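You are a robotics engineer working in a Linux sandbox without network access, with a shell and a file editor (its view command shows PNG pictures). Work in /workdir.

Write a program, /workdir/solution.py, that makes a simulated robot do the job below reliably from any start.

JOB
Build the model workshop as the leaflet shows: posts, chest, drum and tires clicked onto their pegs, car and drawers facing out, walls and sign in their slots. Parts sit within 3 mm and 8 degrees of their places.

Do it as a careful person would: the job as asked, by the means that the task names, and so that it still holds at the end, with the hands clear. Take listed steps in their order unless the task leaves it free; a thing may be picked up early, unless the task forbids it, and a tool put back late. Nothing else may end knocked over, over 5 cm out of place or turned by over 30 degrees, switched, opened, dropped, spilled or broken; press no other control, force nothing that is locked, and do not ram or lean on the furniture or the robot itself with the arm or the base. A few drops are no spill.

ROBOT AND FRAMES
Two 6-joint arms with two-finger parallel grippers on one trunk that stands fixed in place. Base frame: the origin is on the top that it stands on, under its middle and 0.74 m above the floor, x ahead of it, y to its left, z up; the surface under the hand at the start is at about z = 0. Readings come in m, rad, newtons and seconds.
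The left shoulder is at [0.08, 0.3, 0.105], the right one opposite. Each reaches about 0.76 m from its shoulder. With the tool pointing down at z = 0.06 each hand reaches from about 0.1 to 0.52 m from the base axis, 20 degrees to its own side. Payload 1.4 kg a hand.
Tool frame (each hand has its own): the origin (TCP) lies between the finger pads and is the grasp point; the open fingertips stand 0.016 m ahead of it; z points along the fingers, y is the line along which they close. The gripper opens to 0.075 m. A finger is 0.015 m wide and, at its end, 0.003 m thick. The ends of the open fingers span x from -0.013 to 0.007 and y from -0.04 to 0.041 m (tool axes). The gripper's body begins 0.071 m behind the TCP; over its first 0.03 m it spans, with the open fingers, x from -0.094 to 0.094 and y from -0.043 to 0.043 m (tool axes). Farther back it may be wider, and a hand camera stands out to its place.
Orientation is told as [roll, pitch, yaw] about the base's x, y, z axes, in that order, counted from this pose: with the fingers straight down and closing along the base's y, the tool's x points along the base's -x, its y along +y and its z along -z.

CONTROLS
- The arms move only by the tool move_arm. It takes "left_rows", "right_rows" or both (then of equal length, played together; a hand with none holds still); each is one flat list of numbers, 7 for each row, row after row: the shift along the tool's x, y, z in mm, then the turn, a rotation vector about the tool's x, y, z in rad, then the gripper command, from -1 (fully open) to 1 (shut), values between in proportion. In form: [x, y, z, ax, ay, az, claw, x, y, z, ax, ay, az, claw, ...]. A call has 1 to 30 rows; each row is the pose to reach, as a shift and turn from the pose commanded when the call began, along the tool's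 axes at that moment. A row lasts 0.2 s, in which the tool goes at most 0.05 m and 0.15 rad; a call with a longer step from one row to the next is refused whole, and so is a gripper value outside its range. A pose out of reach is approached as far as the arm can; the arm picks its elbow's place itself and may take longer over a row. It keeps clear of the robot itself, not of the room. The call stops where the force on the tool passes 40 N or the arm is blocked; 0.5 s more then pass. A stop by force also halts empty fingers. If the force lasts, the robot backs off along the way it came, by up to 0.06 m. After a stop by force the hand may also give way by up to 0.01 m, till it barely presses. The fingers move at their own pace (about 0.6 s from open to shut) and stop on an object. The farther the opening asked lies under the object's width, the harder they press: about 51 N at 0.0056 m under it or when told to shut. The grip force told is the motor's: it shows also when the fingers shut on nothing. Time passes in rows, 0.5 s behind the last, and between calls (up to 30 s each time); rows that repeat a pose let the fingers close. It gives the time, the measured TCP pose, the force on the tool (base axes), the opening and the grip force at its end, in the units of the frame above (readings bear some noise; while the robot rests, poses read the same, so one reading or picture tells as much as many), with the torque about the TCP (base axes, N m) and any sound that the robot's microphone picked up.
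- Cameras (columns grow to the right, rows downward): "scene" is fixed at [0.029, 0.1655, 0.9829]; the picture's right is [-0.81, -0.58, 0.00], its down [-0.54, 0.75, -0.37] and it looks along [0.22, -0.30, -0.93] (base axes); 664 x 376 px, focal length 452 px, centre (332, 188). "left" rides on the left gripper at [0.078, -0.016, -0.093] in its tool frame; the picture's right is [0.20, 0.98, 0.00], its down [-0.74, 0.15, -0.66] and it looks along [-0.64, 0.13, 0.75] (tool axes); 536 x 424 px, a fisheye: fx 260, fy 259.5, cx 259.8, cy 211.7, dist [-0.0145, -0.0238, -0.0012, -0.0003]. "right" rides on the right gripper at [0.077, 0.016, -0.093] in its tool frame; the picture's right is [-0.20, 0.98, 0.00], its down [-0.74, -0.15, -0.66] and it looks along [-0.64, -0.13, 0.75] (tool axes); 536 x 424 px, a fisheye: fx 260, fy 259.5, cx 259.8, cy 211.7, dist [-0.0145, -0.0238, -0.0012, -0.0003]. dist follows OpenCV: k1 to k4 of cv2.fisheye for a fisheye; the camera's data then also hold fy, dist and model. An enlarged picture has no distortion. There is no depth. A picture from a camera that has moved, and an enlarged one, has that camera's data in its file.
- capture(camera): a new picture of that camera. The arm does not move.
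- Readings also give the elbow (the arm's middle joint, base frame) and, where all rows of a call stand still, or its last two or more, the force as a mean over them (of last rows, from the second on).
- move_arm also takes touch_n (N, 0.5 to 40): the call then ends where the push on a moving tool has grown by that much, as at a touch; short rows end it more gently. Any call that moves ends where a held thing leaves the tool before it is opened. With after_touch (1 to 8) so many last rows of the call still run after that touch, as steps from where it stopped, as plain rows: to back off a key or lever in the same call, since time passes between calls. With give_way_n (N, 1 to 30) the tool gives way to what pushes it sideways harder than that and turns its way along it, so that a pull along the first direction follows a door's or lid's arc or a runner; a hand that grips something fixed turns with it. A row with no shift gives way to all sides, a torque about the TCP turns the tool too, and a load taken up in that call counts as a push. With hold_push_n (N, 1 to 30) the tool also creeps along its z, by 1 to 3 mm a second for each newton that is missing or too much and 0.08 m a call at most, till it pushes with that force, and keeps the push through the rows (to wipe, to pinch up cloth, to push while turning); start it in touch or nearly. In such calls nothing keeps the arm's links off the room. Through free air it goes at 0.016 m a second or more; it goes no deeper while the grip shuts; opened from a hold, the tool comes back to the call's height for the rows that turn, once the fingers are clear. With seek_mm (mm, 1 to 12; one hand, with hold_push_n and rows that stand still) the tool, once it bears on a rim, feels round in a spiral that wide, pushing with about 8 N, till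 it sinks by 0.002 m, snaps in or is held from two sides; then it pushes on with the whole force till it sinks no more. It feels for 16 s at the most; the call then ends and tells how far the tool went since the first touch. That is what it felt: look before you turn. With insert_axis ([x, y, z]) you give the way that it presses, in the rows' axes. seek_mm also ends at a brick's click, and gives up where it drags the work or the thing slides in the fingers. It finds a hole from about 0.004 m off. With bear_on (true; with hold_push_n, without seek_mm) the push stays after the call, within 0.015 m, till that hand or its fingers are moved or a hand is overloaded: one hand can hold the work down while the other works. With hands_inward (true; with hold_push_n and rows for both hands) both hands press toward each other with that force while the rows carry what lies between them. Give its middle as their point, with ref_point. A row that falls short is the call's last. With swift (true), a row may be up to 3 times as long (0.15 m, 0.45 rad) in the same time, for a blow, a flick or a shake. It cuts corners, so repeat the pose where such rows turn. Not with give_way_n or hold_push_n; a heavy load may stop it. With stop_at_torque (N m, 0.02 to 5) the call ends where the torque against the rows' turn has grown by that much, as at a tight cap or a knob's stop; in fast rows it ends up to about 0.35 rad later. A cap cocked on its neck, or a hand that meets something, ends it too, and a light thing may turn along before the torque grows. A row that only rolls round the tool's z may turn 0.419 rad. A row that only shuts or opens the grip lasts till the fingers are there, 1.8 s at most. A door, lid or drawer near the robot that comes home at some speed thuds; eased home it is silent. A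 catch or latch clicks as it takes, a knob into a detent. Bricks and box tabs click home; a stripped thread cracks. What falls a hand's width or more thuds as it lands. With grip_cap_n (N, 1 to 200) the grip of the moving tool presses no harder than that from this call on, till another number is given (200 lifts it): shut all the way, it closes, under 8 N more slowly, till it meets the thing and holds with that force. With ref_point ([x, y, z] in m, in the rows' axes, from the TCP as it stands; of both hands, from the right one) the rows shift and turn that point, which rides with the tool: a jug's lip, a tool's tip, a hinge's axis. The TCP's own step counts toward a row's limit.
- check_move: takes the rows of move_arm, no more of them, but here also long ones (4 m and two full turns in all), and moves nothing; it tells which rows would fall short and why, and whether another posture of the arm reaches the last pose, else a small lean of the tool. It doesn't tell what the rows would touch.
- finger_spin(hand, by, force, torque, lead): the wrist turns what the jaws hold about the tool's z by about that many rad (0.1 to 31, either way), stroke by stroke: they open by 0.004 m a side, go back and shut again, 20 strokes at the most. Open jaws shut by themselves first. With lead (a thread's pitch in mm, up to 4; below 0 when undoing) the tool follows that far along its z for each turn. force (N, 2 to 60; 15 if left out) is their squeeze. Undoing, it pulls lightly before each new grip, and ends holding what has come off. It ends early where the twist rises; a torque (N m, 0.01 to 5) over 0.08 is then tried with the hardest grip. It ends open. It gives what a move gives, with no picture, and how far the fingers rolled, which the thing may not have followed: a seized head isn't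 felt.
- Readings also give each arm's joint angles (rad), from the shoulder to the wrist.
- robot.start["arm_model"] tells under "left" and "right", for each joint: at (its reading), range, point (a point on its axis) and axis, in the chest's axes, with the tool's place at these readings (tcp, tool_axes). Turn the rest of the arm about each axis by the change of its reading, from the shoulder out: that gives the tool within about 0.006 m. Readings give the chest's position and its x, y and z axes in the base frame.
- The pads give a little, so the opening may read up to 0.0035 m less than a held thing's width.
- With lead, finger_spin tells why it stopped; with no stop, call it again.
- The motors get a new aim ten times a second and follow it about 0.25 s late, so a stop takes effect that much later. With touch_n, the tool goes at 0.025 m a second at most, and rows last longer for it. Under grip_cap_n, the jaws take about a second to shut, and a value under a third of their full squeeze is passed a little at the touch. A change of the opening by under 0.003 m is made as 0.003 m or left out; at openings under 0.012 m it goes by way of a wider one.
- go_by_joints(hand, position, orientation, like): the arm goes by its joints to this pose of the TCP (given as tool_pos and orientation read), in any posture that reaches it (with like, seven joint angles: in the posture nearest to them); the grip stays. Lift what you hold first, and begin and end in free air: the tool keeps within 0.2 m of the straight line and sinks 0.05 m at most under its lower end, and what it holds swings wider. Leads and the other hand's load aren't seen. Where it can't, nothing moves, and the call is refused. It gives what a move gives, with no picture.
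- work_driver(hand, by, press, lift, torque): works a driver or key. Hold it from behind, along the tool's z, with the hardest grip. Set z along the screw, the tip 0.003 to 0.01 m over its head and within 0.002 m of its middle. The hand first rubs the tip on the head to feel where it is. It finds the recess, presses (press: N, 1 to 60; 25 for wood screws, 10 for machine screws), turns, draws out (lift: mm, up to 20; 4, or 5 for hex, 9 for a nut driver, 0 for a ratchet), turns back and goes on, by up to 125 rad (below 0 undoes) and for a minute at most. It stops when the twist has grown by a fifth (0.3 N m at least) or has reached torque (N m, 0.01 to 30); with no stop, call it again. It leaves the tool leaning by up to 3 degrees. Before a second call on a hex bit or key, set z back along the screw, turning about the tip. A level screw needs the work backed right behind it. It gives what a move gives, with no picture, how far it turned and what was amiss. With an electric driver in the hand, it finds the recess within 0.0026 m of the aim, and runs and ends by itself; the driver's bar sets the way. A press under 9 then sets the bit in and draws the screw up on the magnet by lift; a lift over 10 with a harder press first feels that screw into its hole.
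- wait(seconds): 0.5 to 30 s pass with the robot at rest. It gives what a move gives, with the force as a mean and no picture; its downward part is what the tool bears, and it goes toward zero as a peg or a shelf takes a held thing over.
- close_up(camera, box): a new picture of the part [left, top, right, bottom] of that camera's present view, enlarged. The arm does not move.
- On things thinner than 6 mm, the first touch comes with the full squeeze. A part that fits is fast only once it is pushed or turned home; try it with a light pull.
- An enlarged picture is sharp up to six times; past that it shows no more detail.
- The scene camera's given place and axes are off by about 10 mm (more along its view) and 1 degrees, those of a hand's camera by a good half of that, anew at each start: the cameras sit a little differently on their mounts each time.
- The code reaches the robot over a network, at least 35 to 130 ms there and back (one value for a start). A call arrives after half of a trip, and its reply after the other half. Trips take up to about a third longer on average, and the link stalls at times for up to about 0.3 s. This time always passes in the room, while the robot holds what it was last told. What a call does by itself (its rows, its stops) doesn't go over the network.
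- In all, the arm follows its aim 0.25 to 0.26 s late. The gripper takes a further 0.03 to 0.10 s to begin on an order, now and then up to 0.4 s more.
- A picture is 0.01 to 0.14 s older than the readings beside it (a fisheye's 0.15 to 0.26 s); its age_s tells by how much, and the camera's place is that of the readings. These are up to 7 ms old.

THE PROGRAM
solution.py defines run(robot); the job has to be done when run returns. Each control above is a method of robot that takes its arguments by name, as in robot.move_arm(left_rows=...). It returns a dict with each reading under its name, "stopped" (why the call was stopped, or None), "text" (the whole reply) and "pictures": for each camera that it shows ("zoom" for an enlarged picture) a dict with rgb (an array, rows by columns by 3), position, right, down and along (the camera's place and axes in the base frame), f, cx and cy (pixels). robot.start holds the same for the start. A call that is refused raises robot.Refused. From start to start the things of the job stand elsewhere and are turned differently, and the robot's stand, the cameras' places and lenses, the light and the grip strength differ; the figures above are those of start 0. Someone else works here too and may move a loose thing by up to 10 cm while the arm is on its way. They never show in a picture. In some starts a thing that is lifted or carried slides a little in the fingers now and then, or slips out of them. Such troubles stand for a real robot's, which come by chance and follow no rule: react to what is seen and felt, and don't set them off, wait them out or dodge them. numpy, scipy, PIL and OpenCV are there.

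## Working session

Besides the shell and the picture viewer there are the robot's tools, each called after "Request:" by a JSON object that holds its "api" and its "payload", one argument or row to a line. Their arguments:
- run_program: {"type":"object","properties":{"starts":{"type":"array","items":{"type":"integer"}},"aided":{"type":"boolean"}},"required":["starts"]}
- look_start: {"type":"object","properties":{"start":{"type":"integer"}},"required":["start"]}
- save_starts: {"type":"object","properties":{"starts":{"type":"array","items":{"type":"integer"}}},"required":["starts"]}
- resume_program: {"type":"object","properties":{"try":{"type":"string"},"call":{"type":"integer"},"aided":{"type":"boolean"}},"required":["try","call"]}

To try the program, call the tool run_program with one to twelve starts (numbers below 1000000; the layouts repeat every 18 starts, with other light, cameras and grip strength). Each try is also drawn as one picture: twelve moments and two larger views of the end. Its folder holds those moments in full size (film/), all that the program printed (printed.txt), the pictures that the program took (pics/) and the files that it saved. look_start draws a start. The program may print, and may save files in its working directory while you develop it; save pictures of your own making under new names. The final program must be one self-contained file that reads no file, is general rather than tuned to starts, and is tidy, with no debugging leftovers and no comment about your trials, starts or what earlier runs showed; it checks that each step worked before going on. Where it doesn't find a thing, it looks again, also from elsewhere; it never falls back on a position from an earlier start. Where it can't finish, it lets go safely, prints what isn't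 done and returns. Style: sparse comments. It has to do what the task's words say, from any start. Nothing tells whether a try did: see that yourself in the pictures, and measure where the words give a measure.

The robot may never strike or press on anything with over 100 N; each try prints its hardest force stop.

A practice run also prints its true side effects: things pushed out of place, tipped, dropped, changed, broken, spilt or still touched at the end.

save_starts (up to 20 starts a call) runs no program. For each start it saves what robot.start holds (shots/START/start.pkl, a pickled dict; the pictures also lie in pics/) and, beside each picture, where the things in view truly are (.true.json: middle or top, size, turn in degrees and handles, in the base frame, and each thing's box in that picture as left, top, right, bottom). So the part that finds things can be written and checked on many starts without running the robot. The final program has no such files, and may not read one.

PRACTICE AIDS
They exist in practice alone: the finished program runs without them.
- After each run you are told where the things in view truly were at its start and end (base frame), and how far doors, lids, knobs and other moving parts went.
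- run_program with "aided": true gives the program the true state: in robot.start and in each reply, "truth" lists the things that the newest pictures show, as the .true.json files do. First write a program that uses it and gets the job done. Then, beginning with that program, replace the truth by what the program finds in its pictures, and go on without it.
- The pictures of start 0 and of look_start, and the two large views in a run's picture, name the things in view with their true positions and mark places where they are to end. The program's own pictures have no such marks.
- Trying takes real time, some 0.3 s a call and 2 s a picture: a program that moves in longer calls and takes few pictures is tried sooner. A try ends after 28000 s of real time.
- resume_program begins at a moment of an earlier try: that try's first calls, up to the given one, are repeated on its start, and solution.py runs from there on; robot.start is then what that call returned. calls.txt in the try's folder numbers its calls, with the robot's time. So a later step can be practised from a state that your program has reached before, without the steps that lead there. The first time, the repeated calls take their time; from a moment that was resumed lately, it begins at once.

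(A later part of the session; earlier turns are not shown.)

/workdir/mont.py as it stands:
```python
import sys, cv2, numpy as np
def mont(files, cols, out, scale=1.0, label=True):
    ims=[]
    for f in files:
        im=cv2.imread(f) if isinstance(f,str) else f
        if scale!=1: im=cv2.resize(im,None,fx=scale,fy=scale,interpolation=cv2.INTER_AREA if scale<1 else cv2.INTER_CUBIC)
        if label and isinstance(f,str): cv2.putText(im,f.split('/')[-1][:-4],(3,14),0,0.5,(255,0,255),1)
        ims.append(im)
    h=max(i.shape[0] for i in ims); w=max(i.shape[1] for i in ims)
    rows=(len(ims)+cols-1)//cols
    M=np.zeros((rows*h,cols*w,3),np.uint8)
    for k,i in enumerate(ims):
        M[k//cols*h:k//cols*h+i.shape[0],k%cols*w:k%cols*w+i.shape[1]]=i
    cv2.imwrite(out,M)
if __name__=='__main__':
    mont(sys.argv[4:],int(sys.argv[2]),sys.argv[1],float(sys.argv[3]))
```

Request:
{"api": "run_program", "payload": {
  "starts": [9,12,4],
  "aided": true
}}

```text
start 9: the program ran to its end; ended at 129 s after 98 calls; force stops 0; side effects: none; picture: runs/008_start9/film.png
truly, at the start (base frame, m): workshop floor slab middle [0.293, 0.024, 0.013], turned -90.0 degrees; long brick wall middle [0.327, 0.334, 0.051], turned -1.0 degrees; notched brick wall middle [0.326, 0.289, 0.051], turned -1.0 degrees; notched brick wall middle [0.326, 0.244, 0.051], turned -1.0 degrees; workshop sign middle [0.334, 0.369, 0.016], turned -3.0 degrees; lift deck middle [0.307, -0.166, 0.009], turned -91.0 degrees; show coupe middle [0.327, -0.302, 0.015], turned 111.0 degrees; lift post middle [0.169, 0.155, 0.007], turned 32.0 degrees; lift post middle [0.416, -0.25, 0.009], turned 31.0 degrees; tool chest middle [0.393, -0.159, 0.016], turned -93.0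 degrees; oil drum middle [0.434, -0.085, 0.01], turned -93.0 degrees; dashboard middle [0.339, 0.441, 0.017], turned -91.0 degrees; windshield middle [0.244, 0.438, 0.015], turned -91.0 degrees; push bar middle [0.424, 0.455, 0.01], turned -91.0 degrees; open cab middle [0.246, 0.528, 0.019], turned -91.0 degrees; pickup bed middle [0.341, 0.526, 0.014], turned -91.0 degrees
truly, at the end (base frame, m): workshop floor slab middle [0.293, 0.024, 0.013], turned -90.0 degrees; long brick wall middle [0.327, 0.334, 0.051], turned -1.0 degrees; notched brick wall middle [0.326, 0.289, 0.051], turned -1.0 degrees; notched brick wall middle [0.326, 0.244, 0.051], turned -1.0 degrees; workshop sign middle [0.334, 0.369, 0.016], turned -3.0 degrees; lift deck middle [0.307, -0.166, 0.009], turned -91.0 degrees; show coupe middle [0.327, -0.302, 0.015], turned 111.0 degrees; lift post middle [0.169, 0.155, 0.007], turned 32.0 degrees; lift post middle [0.416, -0.25, 0.009], turned 31.0 degrees; tool chest middle [0.393, -0.159, 0.016], turned -93.0 degrees; oil drum middle [0.434, -0.085, 0.01], turned -93.0 degrees; tire stack middle [0.162, -0.212, 0.012], turned 21.0 degrees; dashboard middle [0.339, 0.441, 0.017], turned -91.0 degrees; push bar middle [0.424, 0.455, 0.01], turned -91.0 degrees; flat box leaflet middle [0.569, 0.372, 0.133], turned 89.0 degrees; windshield middle [0.244, 0.438, 0.015], turned -91.0 degrees
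111.61652493476868

start 12: the program ran to its end; ended at 150 s after 111 calls; force stops 0; side effects: none; picture: runs/008_start12/film.png
truly, at the start (base frame, m): workshop floor slab middle [0.371, 0.051, 0.013], turned -85.0 degrees; long brick wall middle [0.343, 0.357, 0.051], turned 5.0 degrees; notched brick wall middle [0.347, 0.312, 0.051], turned 5.0 degrees; notched brick wall middle [0.351, 0.267, 0.051], turned 5.0 degrees; workshop sign middle [0.47, 0.121, 0.016], turned -86.0 degrees; lift deck middle [0.397, -0.172, 0.009], turned -62.0 degrees; show coupe middle [0.374, -0.299, 0.016], turned 176.0 degrees; lift post middle [0.239, -0.065, 0.009], turned -159.0 degrees; lift post middle [0.284, -0.166, 0.009], turned 173.0 degrees; tool chest middle [0.292, -0.24, 0.01], turned 42.0 degrees; oil drum middle [0.459, -0.282, 0.01], turned 106.0 degrees; tire stack middle [0.244, 0.122, 0.013], turned -37.0 degrees; dashboard middle [0.343, 0.465, 0.017], turned -85.0 degrees; push bar middle [0.426, 0.488, 0.01], turned -85.0 degrees; flat box leaflet middle [0.579, 0.421, 0.133], turned 95.0 degrees; windshield middle [0.249, 0.451, 0.015], turned -85.0 degrees
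truly, at the end (base frame, m): workshop floor slab middle [0.371, 0.051, 0.013], turned -85.0 degrees; long brick wall middle [0.343, 0.357, 0.051], turned 5.0 degrees; notched brick wall middle [0.347, 0.312, 0.051], turned 5.0 degrees; notched brick wall middle [0.351, 0.267, 0.051], turned 5.0 degrees; workshop sign middle [0.47, 0.121, 0.016], turned -86.0 degrees; lift deck middle [0.397, -0.172, 0.009], turned -62.0 degrees; show coupe middle [0.374, -0.299, 0.016], turned 176.0 degrees; lift post middle [0.239, -0.065, 0.009], turned -159.0 degrees; lift post middle [0.284, -0.166, 0.009], turned 173.0 degrees; tool chest middle [0.292, -0.24, 0.01], turned 42.0 degrees; oil drum middle [0.459, -0.282, 0.01], turned 106.0 degrees; tire stack middle [0.244, 0.122, 0.013], turned -37.0 degrees; dashboard middle [0.343, 0.465, 0.017], turned -85.0 degrees; push bar middle [0.426, 0.488, 0.01], turned -85.0 degrees; flat box leaflet middle [0.579, 0.421, 0.133], turned 95.0 degrees; windshield middle [0.249, 0.451, 0.015], turned -85.0 degrees
134.64307284355164

start 4: the program crashed; ended at 122 s after 91 calls; force stops 0; side effects: none; picture: runs/008_start4/film.png
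truly, at the start (base frame, m): workshop floor slab middle [0.385, 0.016, 0.013], turned -95.0 degrees; long brick wall middle [0.41, 0.317, 0.051], turned -3.0 degrees; notched brick wall middle [0.408, 0.272, 0.051], turned -3.0 degrees; notched brick wall middle [0.405, 0.227, 0.051], turned -3.0 degrees; workshop sign middle [0.403, 0.183, 0.021], turned -3.0 degrees; lift deck middle [0.262, -0.188, 0.009], turned -86.0 degrees; show coupe middle [0.277, -0.315, 0.016], turned -161.0 degrees; lift post middle [0.258, -0.011, 0.009], turned 23.0 degrees; lift post middle [0.382, -0.262, 0.009], turned 142.0 degrees; tool chest middle [0.415, -0.195, 0.01], turned -103.0 degrees; oil drum middle [0.508, -0.012, 0.01], turned -137.0 degrees; tire stack middle [0.478, -0.243, 0.013], turned 176.0 degrees; dashboard middle [0.426, 0.424, 0.017], turned -93.0 degrees; windshield middle [0.331, 0.424, 0.015], turned -93.0 degrees; push bar middle [0.512, 0.435, 0.01], turned -93.0 degrees; open cab middle [0.336, 0.514, 0.019], turned -93.0 degrees
truly, at the end (base frame, m): workshop floor slab middle [0.385, 0.016, 0.013], turned -95.0 degrees; long brick wall middle [0.41, 0.317, 0.051], turned -3.0 degrees; notched brick wall middle [0.408, 0.272, 0.051], turned -3.0 degrees; notched brick wall middle [0.405, 0.227, 0.051], turned -3.0 degrees; workshop sign middle [0.403, 0.183, 0.021], turned -3.0 degrees; lift deck middle [0.262, -0.188, 0.009], turned -86.0 degrees; show coupe middle [0.277, -0.315, 0.016], turned -161.0 degrees; lift post middle [0.143, -0.041, 0.007], turned 112.0 degrees; lift post middle [0.382, -0.262, 0.009], turned 142.0 degrees; tool chest middle [0.415, -0.195, 0.01], turned -103.0 degrees; oil drum middle [0.508, -0.012, 0.01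], turned -137.0 degrees; tire stack middle [0.478, -0.243, 0.013], turned 176.0 degrees; dashboard middle [0.426, 0.424, 0.017], turned -93.0 degrees; windshield middle [0.331, 0.424, 0.015], turned -93.0 degrees; push bar middle [0.512, 0.435, 0.01], turned -93.0 degrees; model workshop leaflet middle [0.632, -0.098, 0.133], turned -93.0 degrees
Traceback (most recent call last):
  File "solution.py", line 137, in run
    for i,M in enumerate(views(h,t['centre'],5,rng,d=(0.14,0.17))):
                         ~~~~~^^^^^^^^^^^^^^^^^^^^^^^^^^^^^^^^^^^
  File "solution.py", line 115, in views
    sel=[out[0]]
         ~~~^^^
IndexError: list index out of range
```

```bash
cd /workdir; d=runs/008_start12; python3 mont.py v/a.png 5 0.6 $d/post*z.png $d/chest*z.png $d/drum*z.png $d/stack*z.png;  python3 mont.py v/b.png 7 0.42 $d/coupe*z.png
```

```text
[ WARN:0@0.187] global loadsave.cpp:275 findDecoder imread_('runs/008_start12/stack*z.png'): can't open/read file: check file path/integrity
Traceback (most recent call last):
  File "/workdir/mont.py", line 16, in <module>
    mont(sys.argv[4:],int(sys.argv[2]),sys.argv[1],float(sys.argv[3]))
    ~~~~^^^^^^^^^^^^^^^^^^^^^^^^^^^^^^^^^^^^^^^^^^^^^^^^^^^^^^^^^^^^^^
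  File "/workdir/mont.py", line 6, in mont
    if scale!=1: im=cv2.resize(im,None,fx=scale,fy=scale,interpolation=cv2.INTER_AREA if scale<1 else cv2.INTER_CUBIC)
                    ~~~~~~~~~~^^^^^^^^^^^^^^^^^^^^^^^^^^^^^^^^^^^^^^^^^^^^^^^^^^^^^^^^^^^^^^^^^^^^^^^^^^^^^^^^^^^^^^^^
cv2.error: OpenCV(4.12.0) /io/opencv/modules/imgproc/src/resize.cpp:4208: error: (-215:Assertion failed) !ssize.empty() in function 'resize'
```

View /workdir/v/a.png

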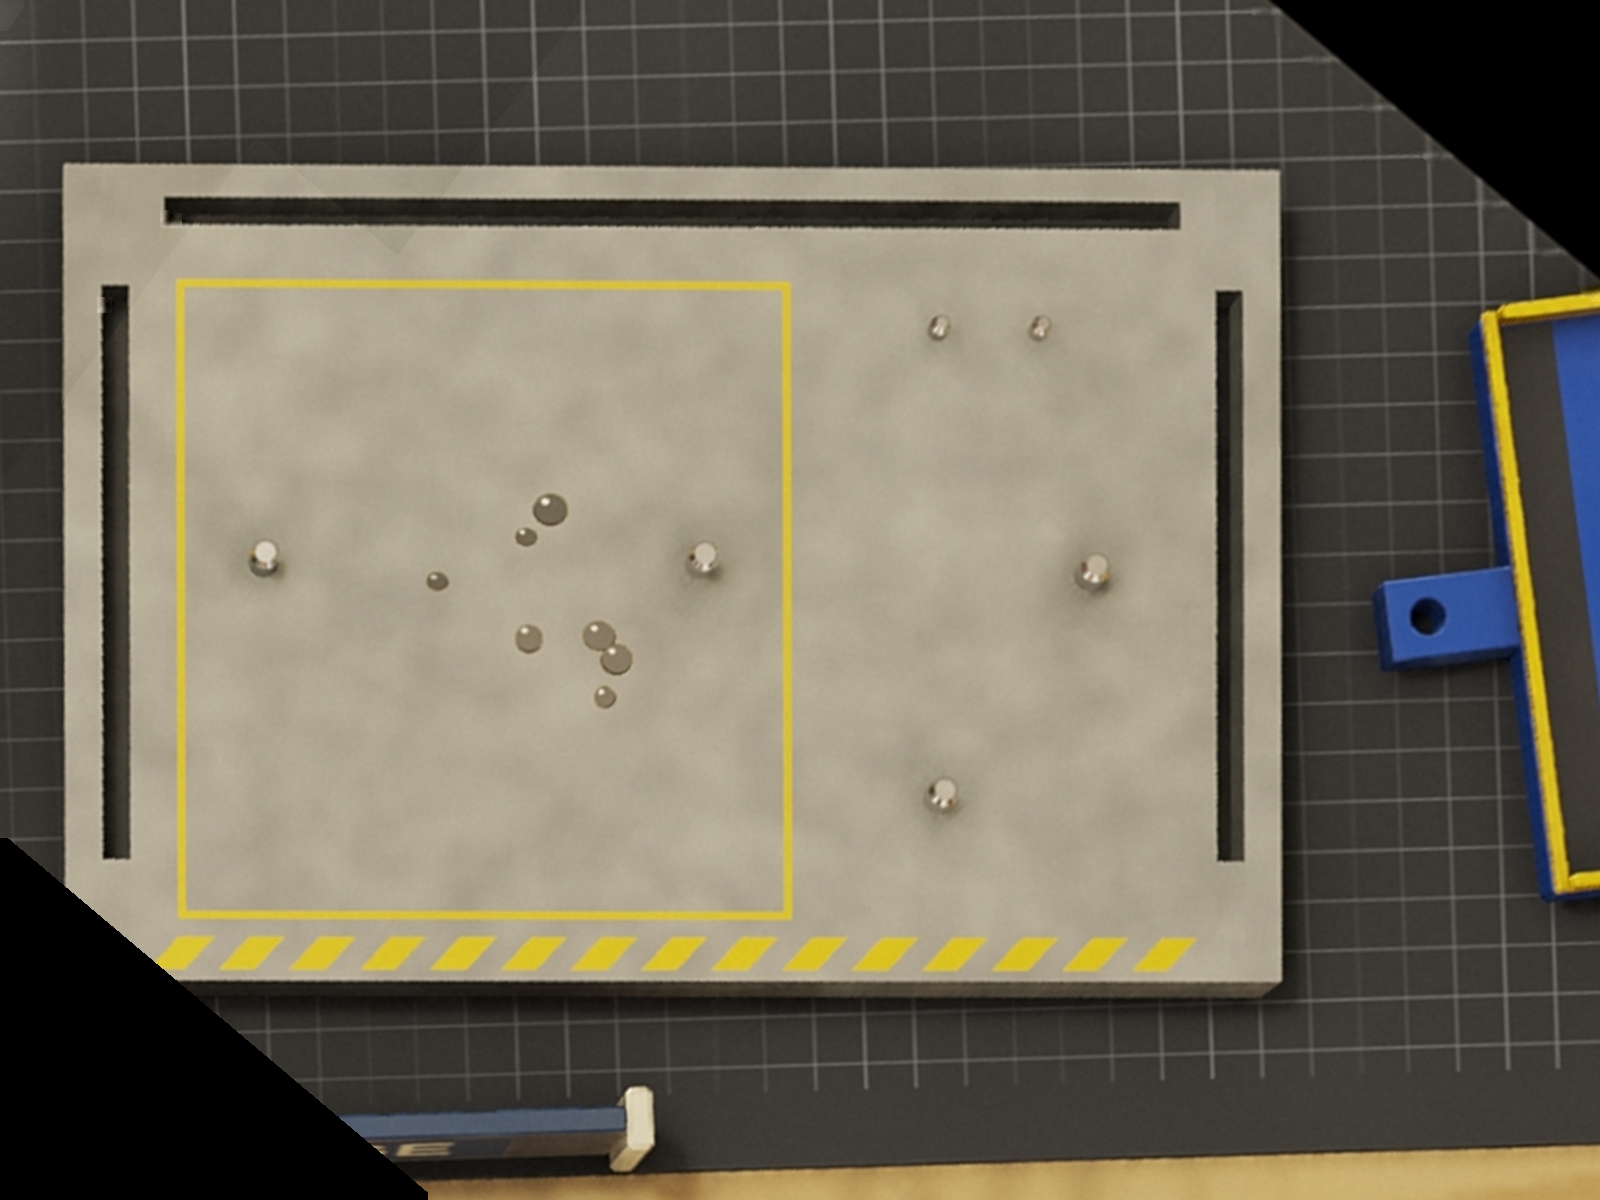

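```bash
cd /workdir; d=runs/008_start12; python3 mont.py v/a.png 5 0.55 $d/post*z.png $d/chest*z.png $d/drum*z.png runs/008_start9/chest*z.png
```

```text
(no output)
```

View /workdir/v/a.png

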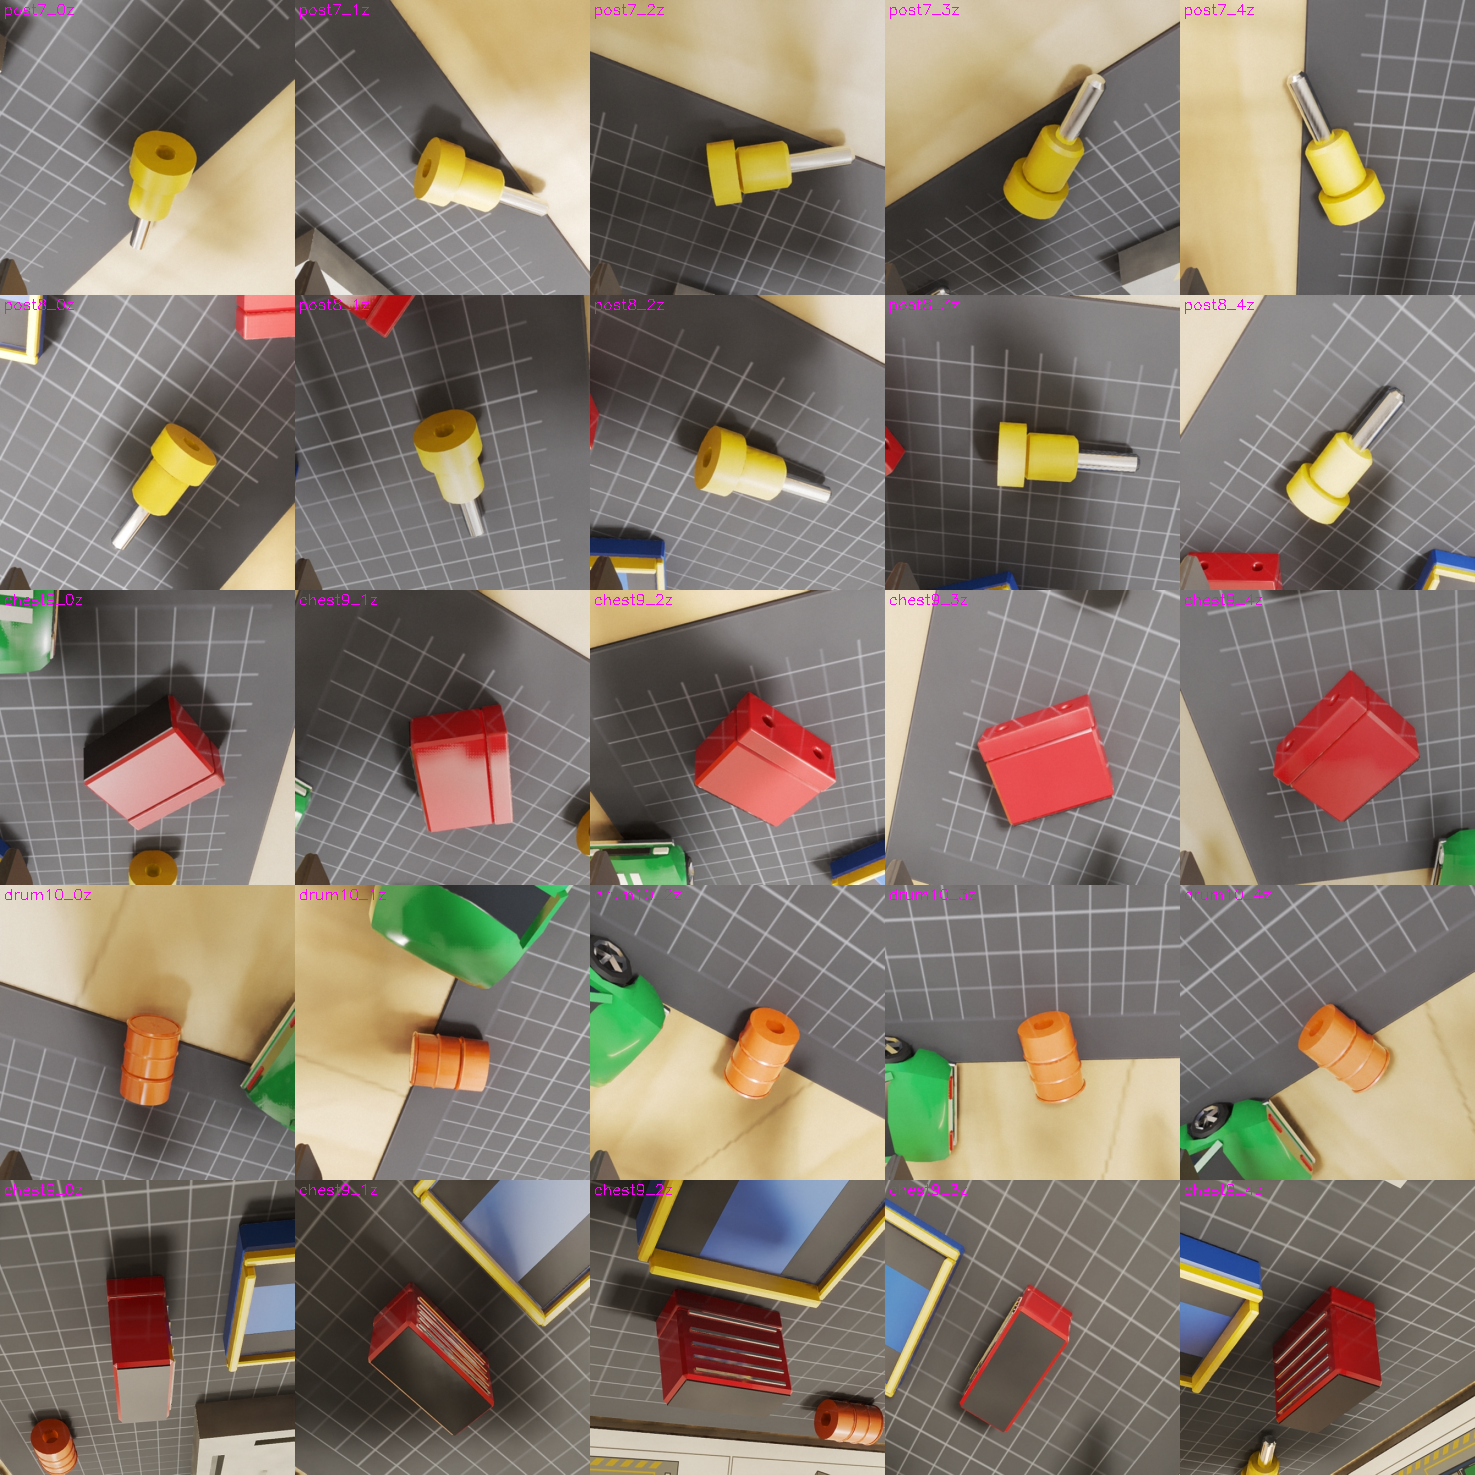

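```bash
cd /workdir; d=runs/008_start12; ls runs/008_start4/*z.png | xargs -n1 basename | tr '\n' ' '; python3 mont.py v/a.png 4 0.72 $d/deck*_[0134]z.png $d/coupe*_[0134]z.png runs/008_start9/rk?z.png runs/008_start4/rack.png
```

```text
chest9_0z.png chest9_1z.png chest9_2z.png chest9_3z.png chest9_4z.png coupe6_0z.png coupe6_1z.png coupe6_2z.png coupe6_3z.png coupe6_4z.png deck5_0z.png deck5_1z.png deck5_2z.png deck5_3z.png deck5_4z.png post7_0z.png post7_1z.png post7_2z.png post7_3z.png post7_4z.png post8_0z.png post8_1z.png post8_2z.png post8_3z.png post8_4z.png [ WARN:0@0.085] global loadsave.cpp:275 findDecoder imread_('runs/008_start9/rk?z.png'): can't open/read file: check file path/integrity
Traceback (most recent call last):
  File "/workdir/mont.py", line 16, in <module>
    mont(sys.argv[4:],int(sys.argv[2]),sys.argv[1],float(sys.argv[3]))
    ~~~~^^^^^^^^^^^^^^^^^^^^^^^^^^^^^^^^^^^^^^^^^^^^^^^^^^^^^^^^^^^^^^
  File "/workdir/mont.py", line 6, in mont
    if scale!=1: im=cv2.resize(im,None,fx=scale,fy=scale,interpolation=cv2.INTER_AREA if scale<1 else cv2.INTER_CUBIC)
                    ~~~~~~~~~~^^^^^^^^^^^^^^^^^^^^^^^^^^^^^^^^^^^^^^^^^^^^^^^^^^^^^^^^^^^^^^^^^^^^^^^^^^^^^^^^^^^^^^^^
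cv2.error: OpenCV(4.12.0) /io/opencv/modules/imgproc/src/resize.cpp:4208: error: (-215:Assertion failed) !ssize.empty() in function 'resize'
```

View /workdir/v/a.png

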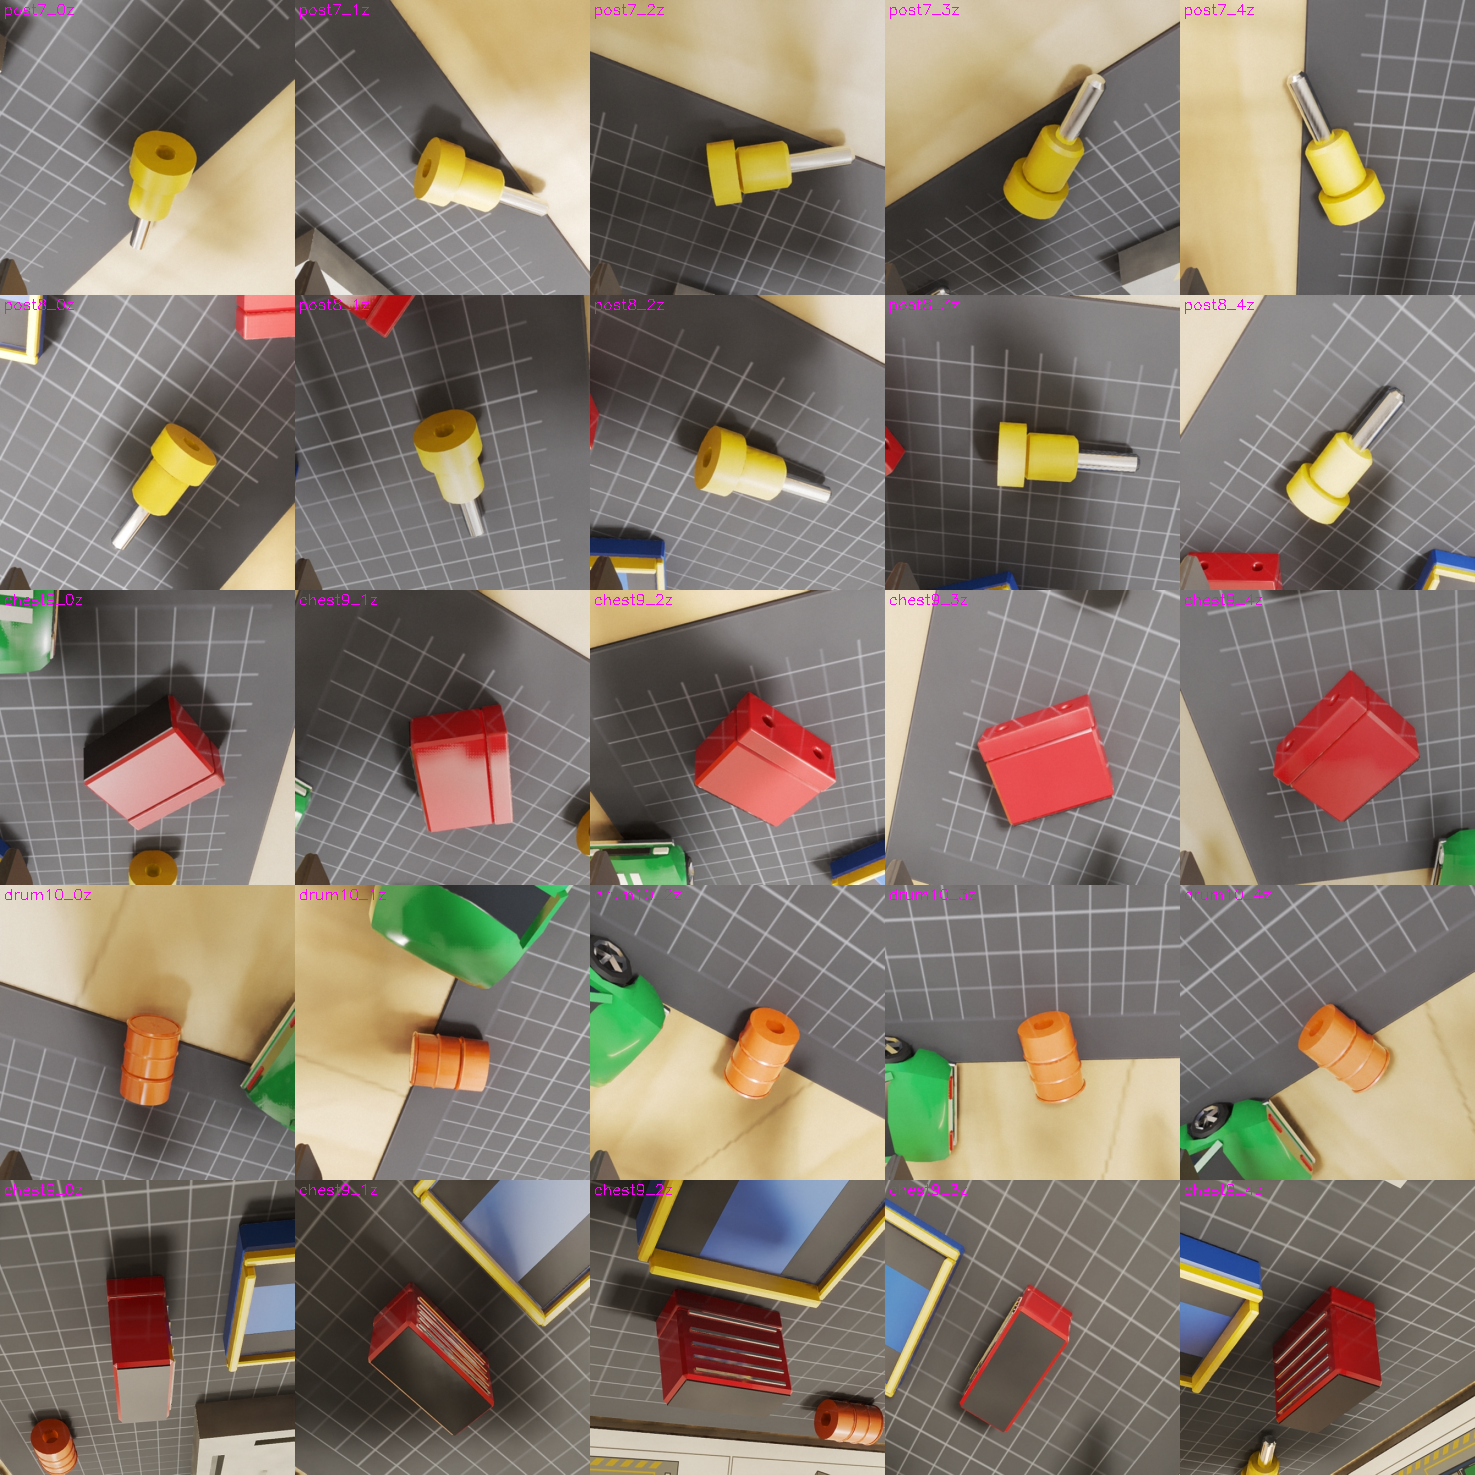

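```bash
cd /workdir; python3 - <<'E'
s=open('mont.py').read()
s=s.replace("    ims=[]\n","    import os\n    if os.path.exists(out): os.remove(out)\n    files=[f for f in files if not isinstance(f,str) or os.path.exists(f)]\n    ims=[]\n")
open('mont.py','w').write(s)
E
d=runs/008_start12; python3 mont.py v/a.png 4 0.7 $d/deck*_[0134]z.png $d/coupe*_[0134]z.png;  python3 mont.py v/b.png 2 1.1 runs/008_start4/rack.png runs/008_start12/rack.png
```

```text
(no output)
```

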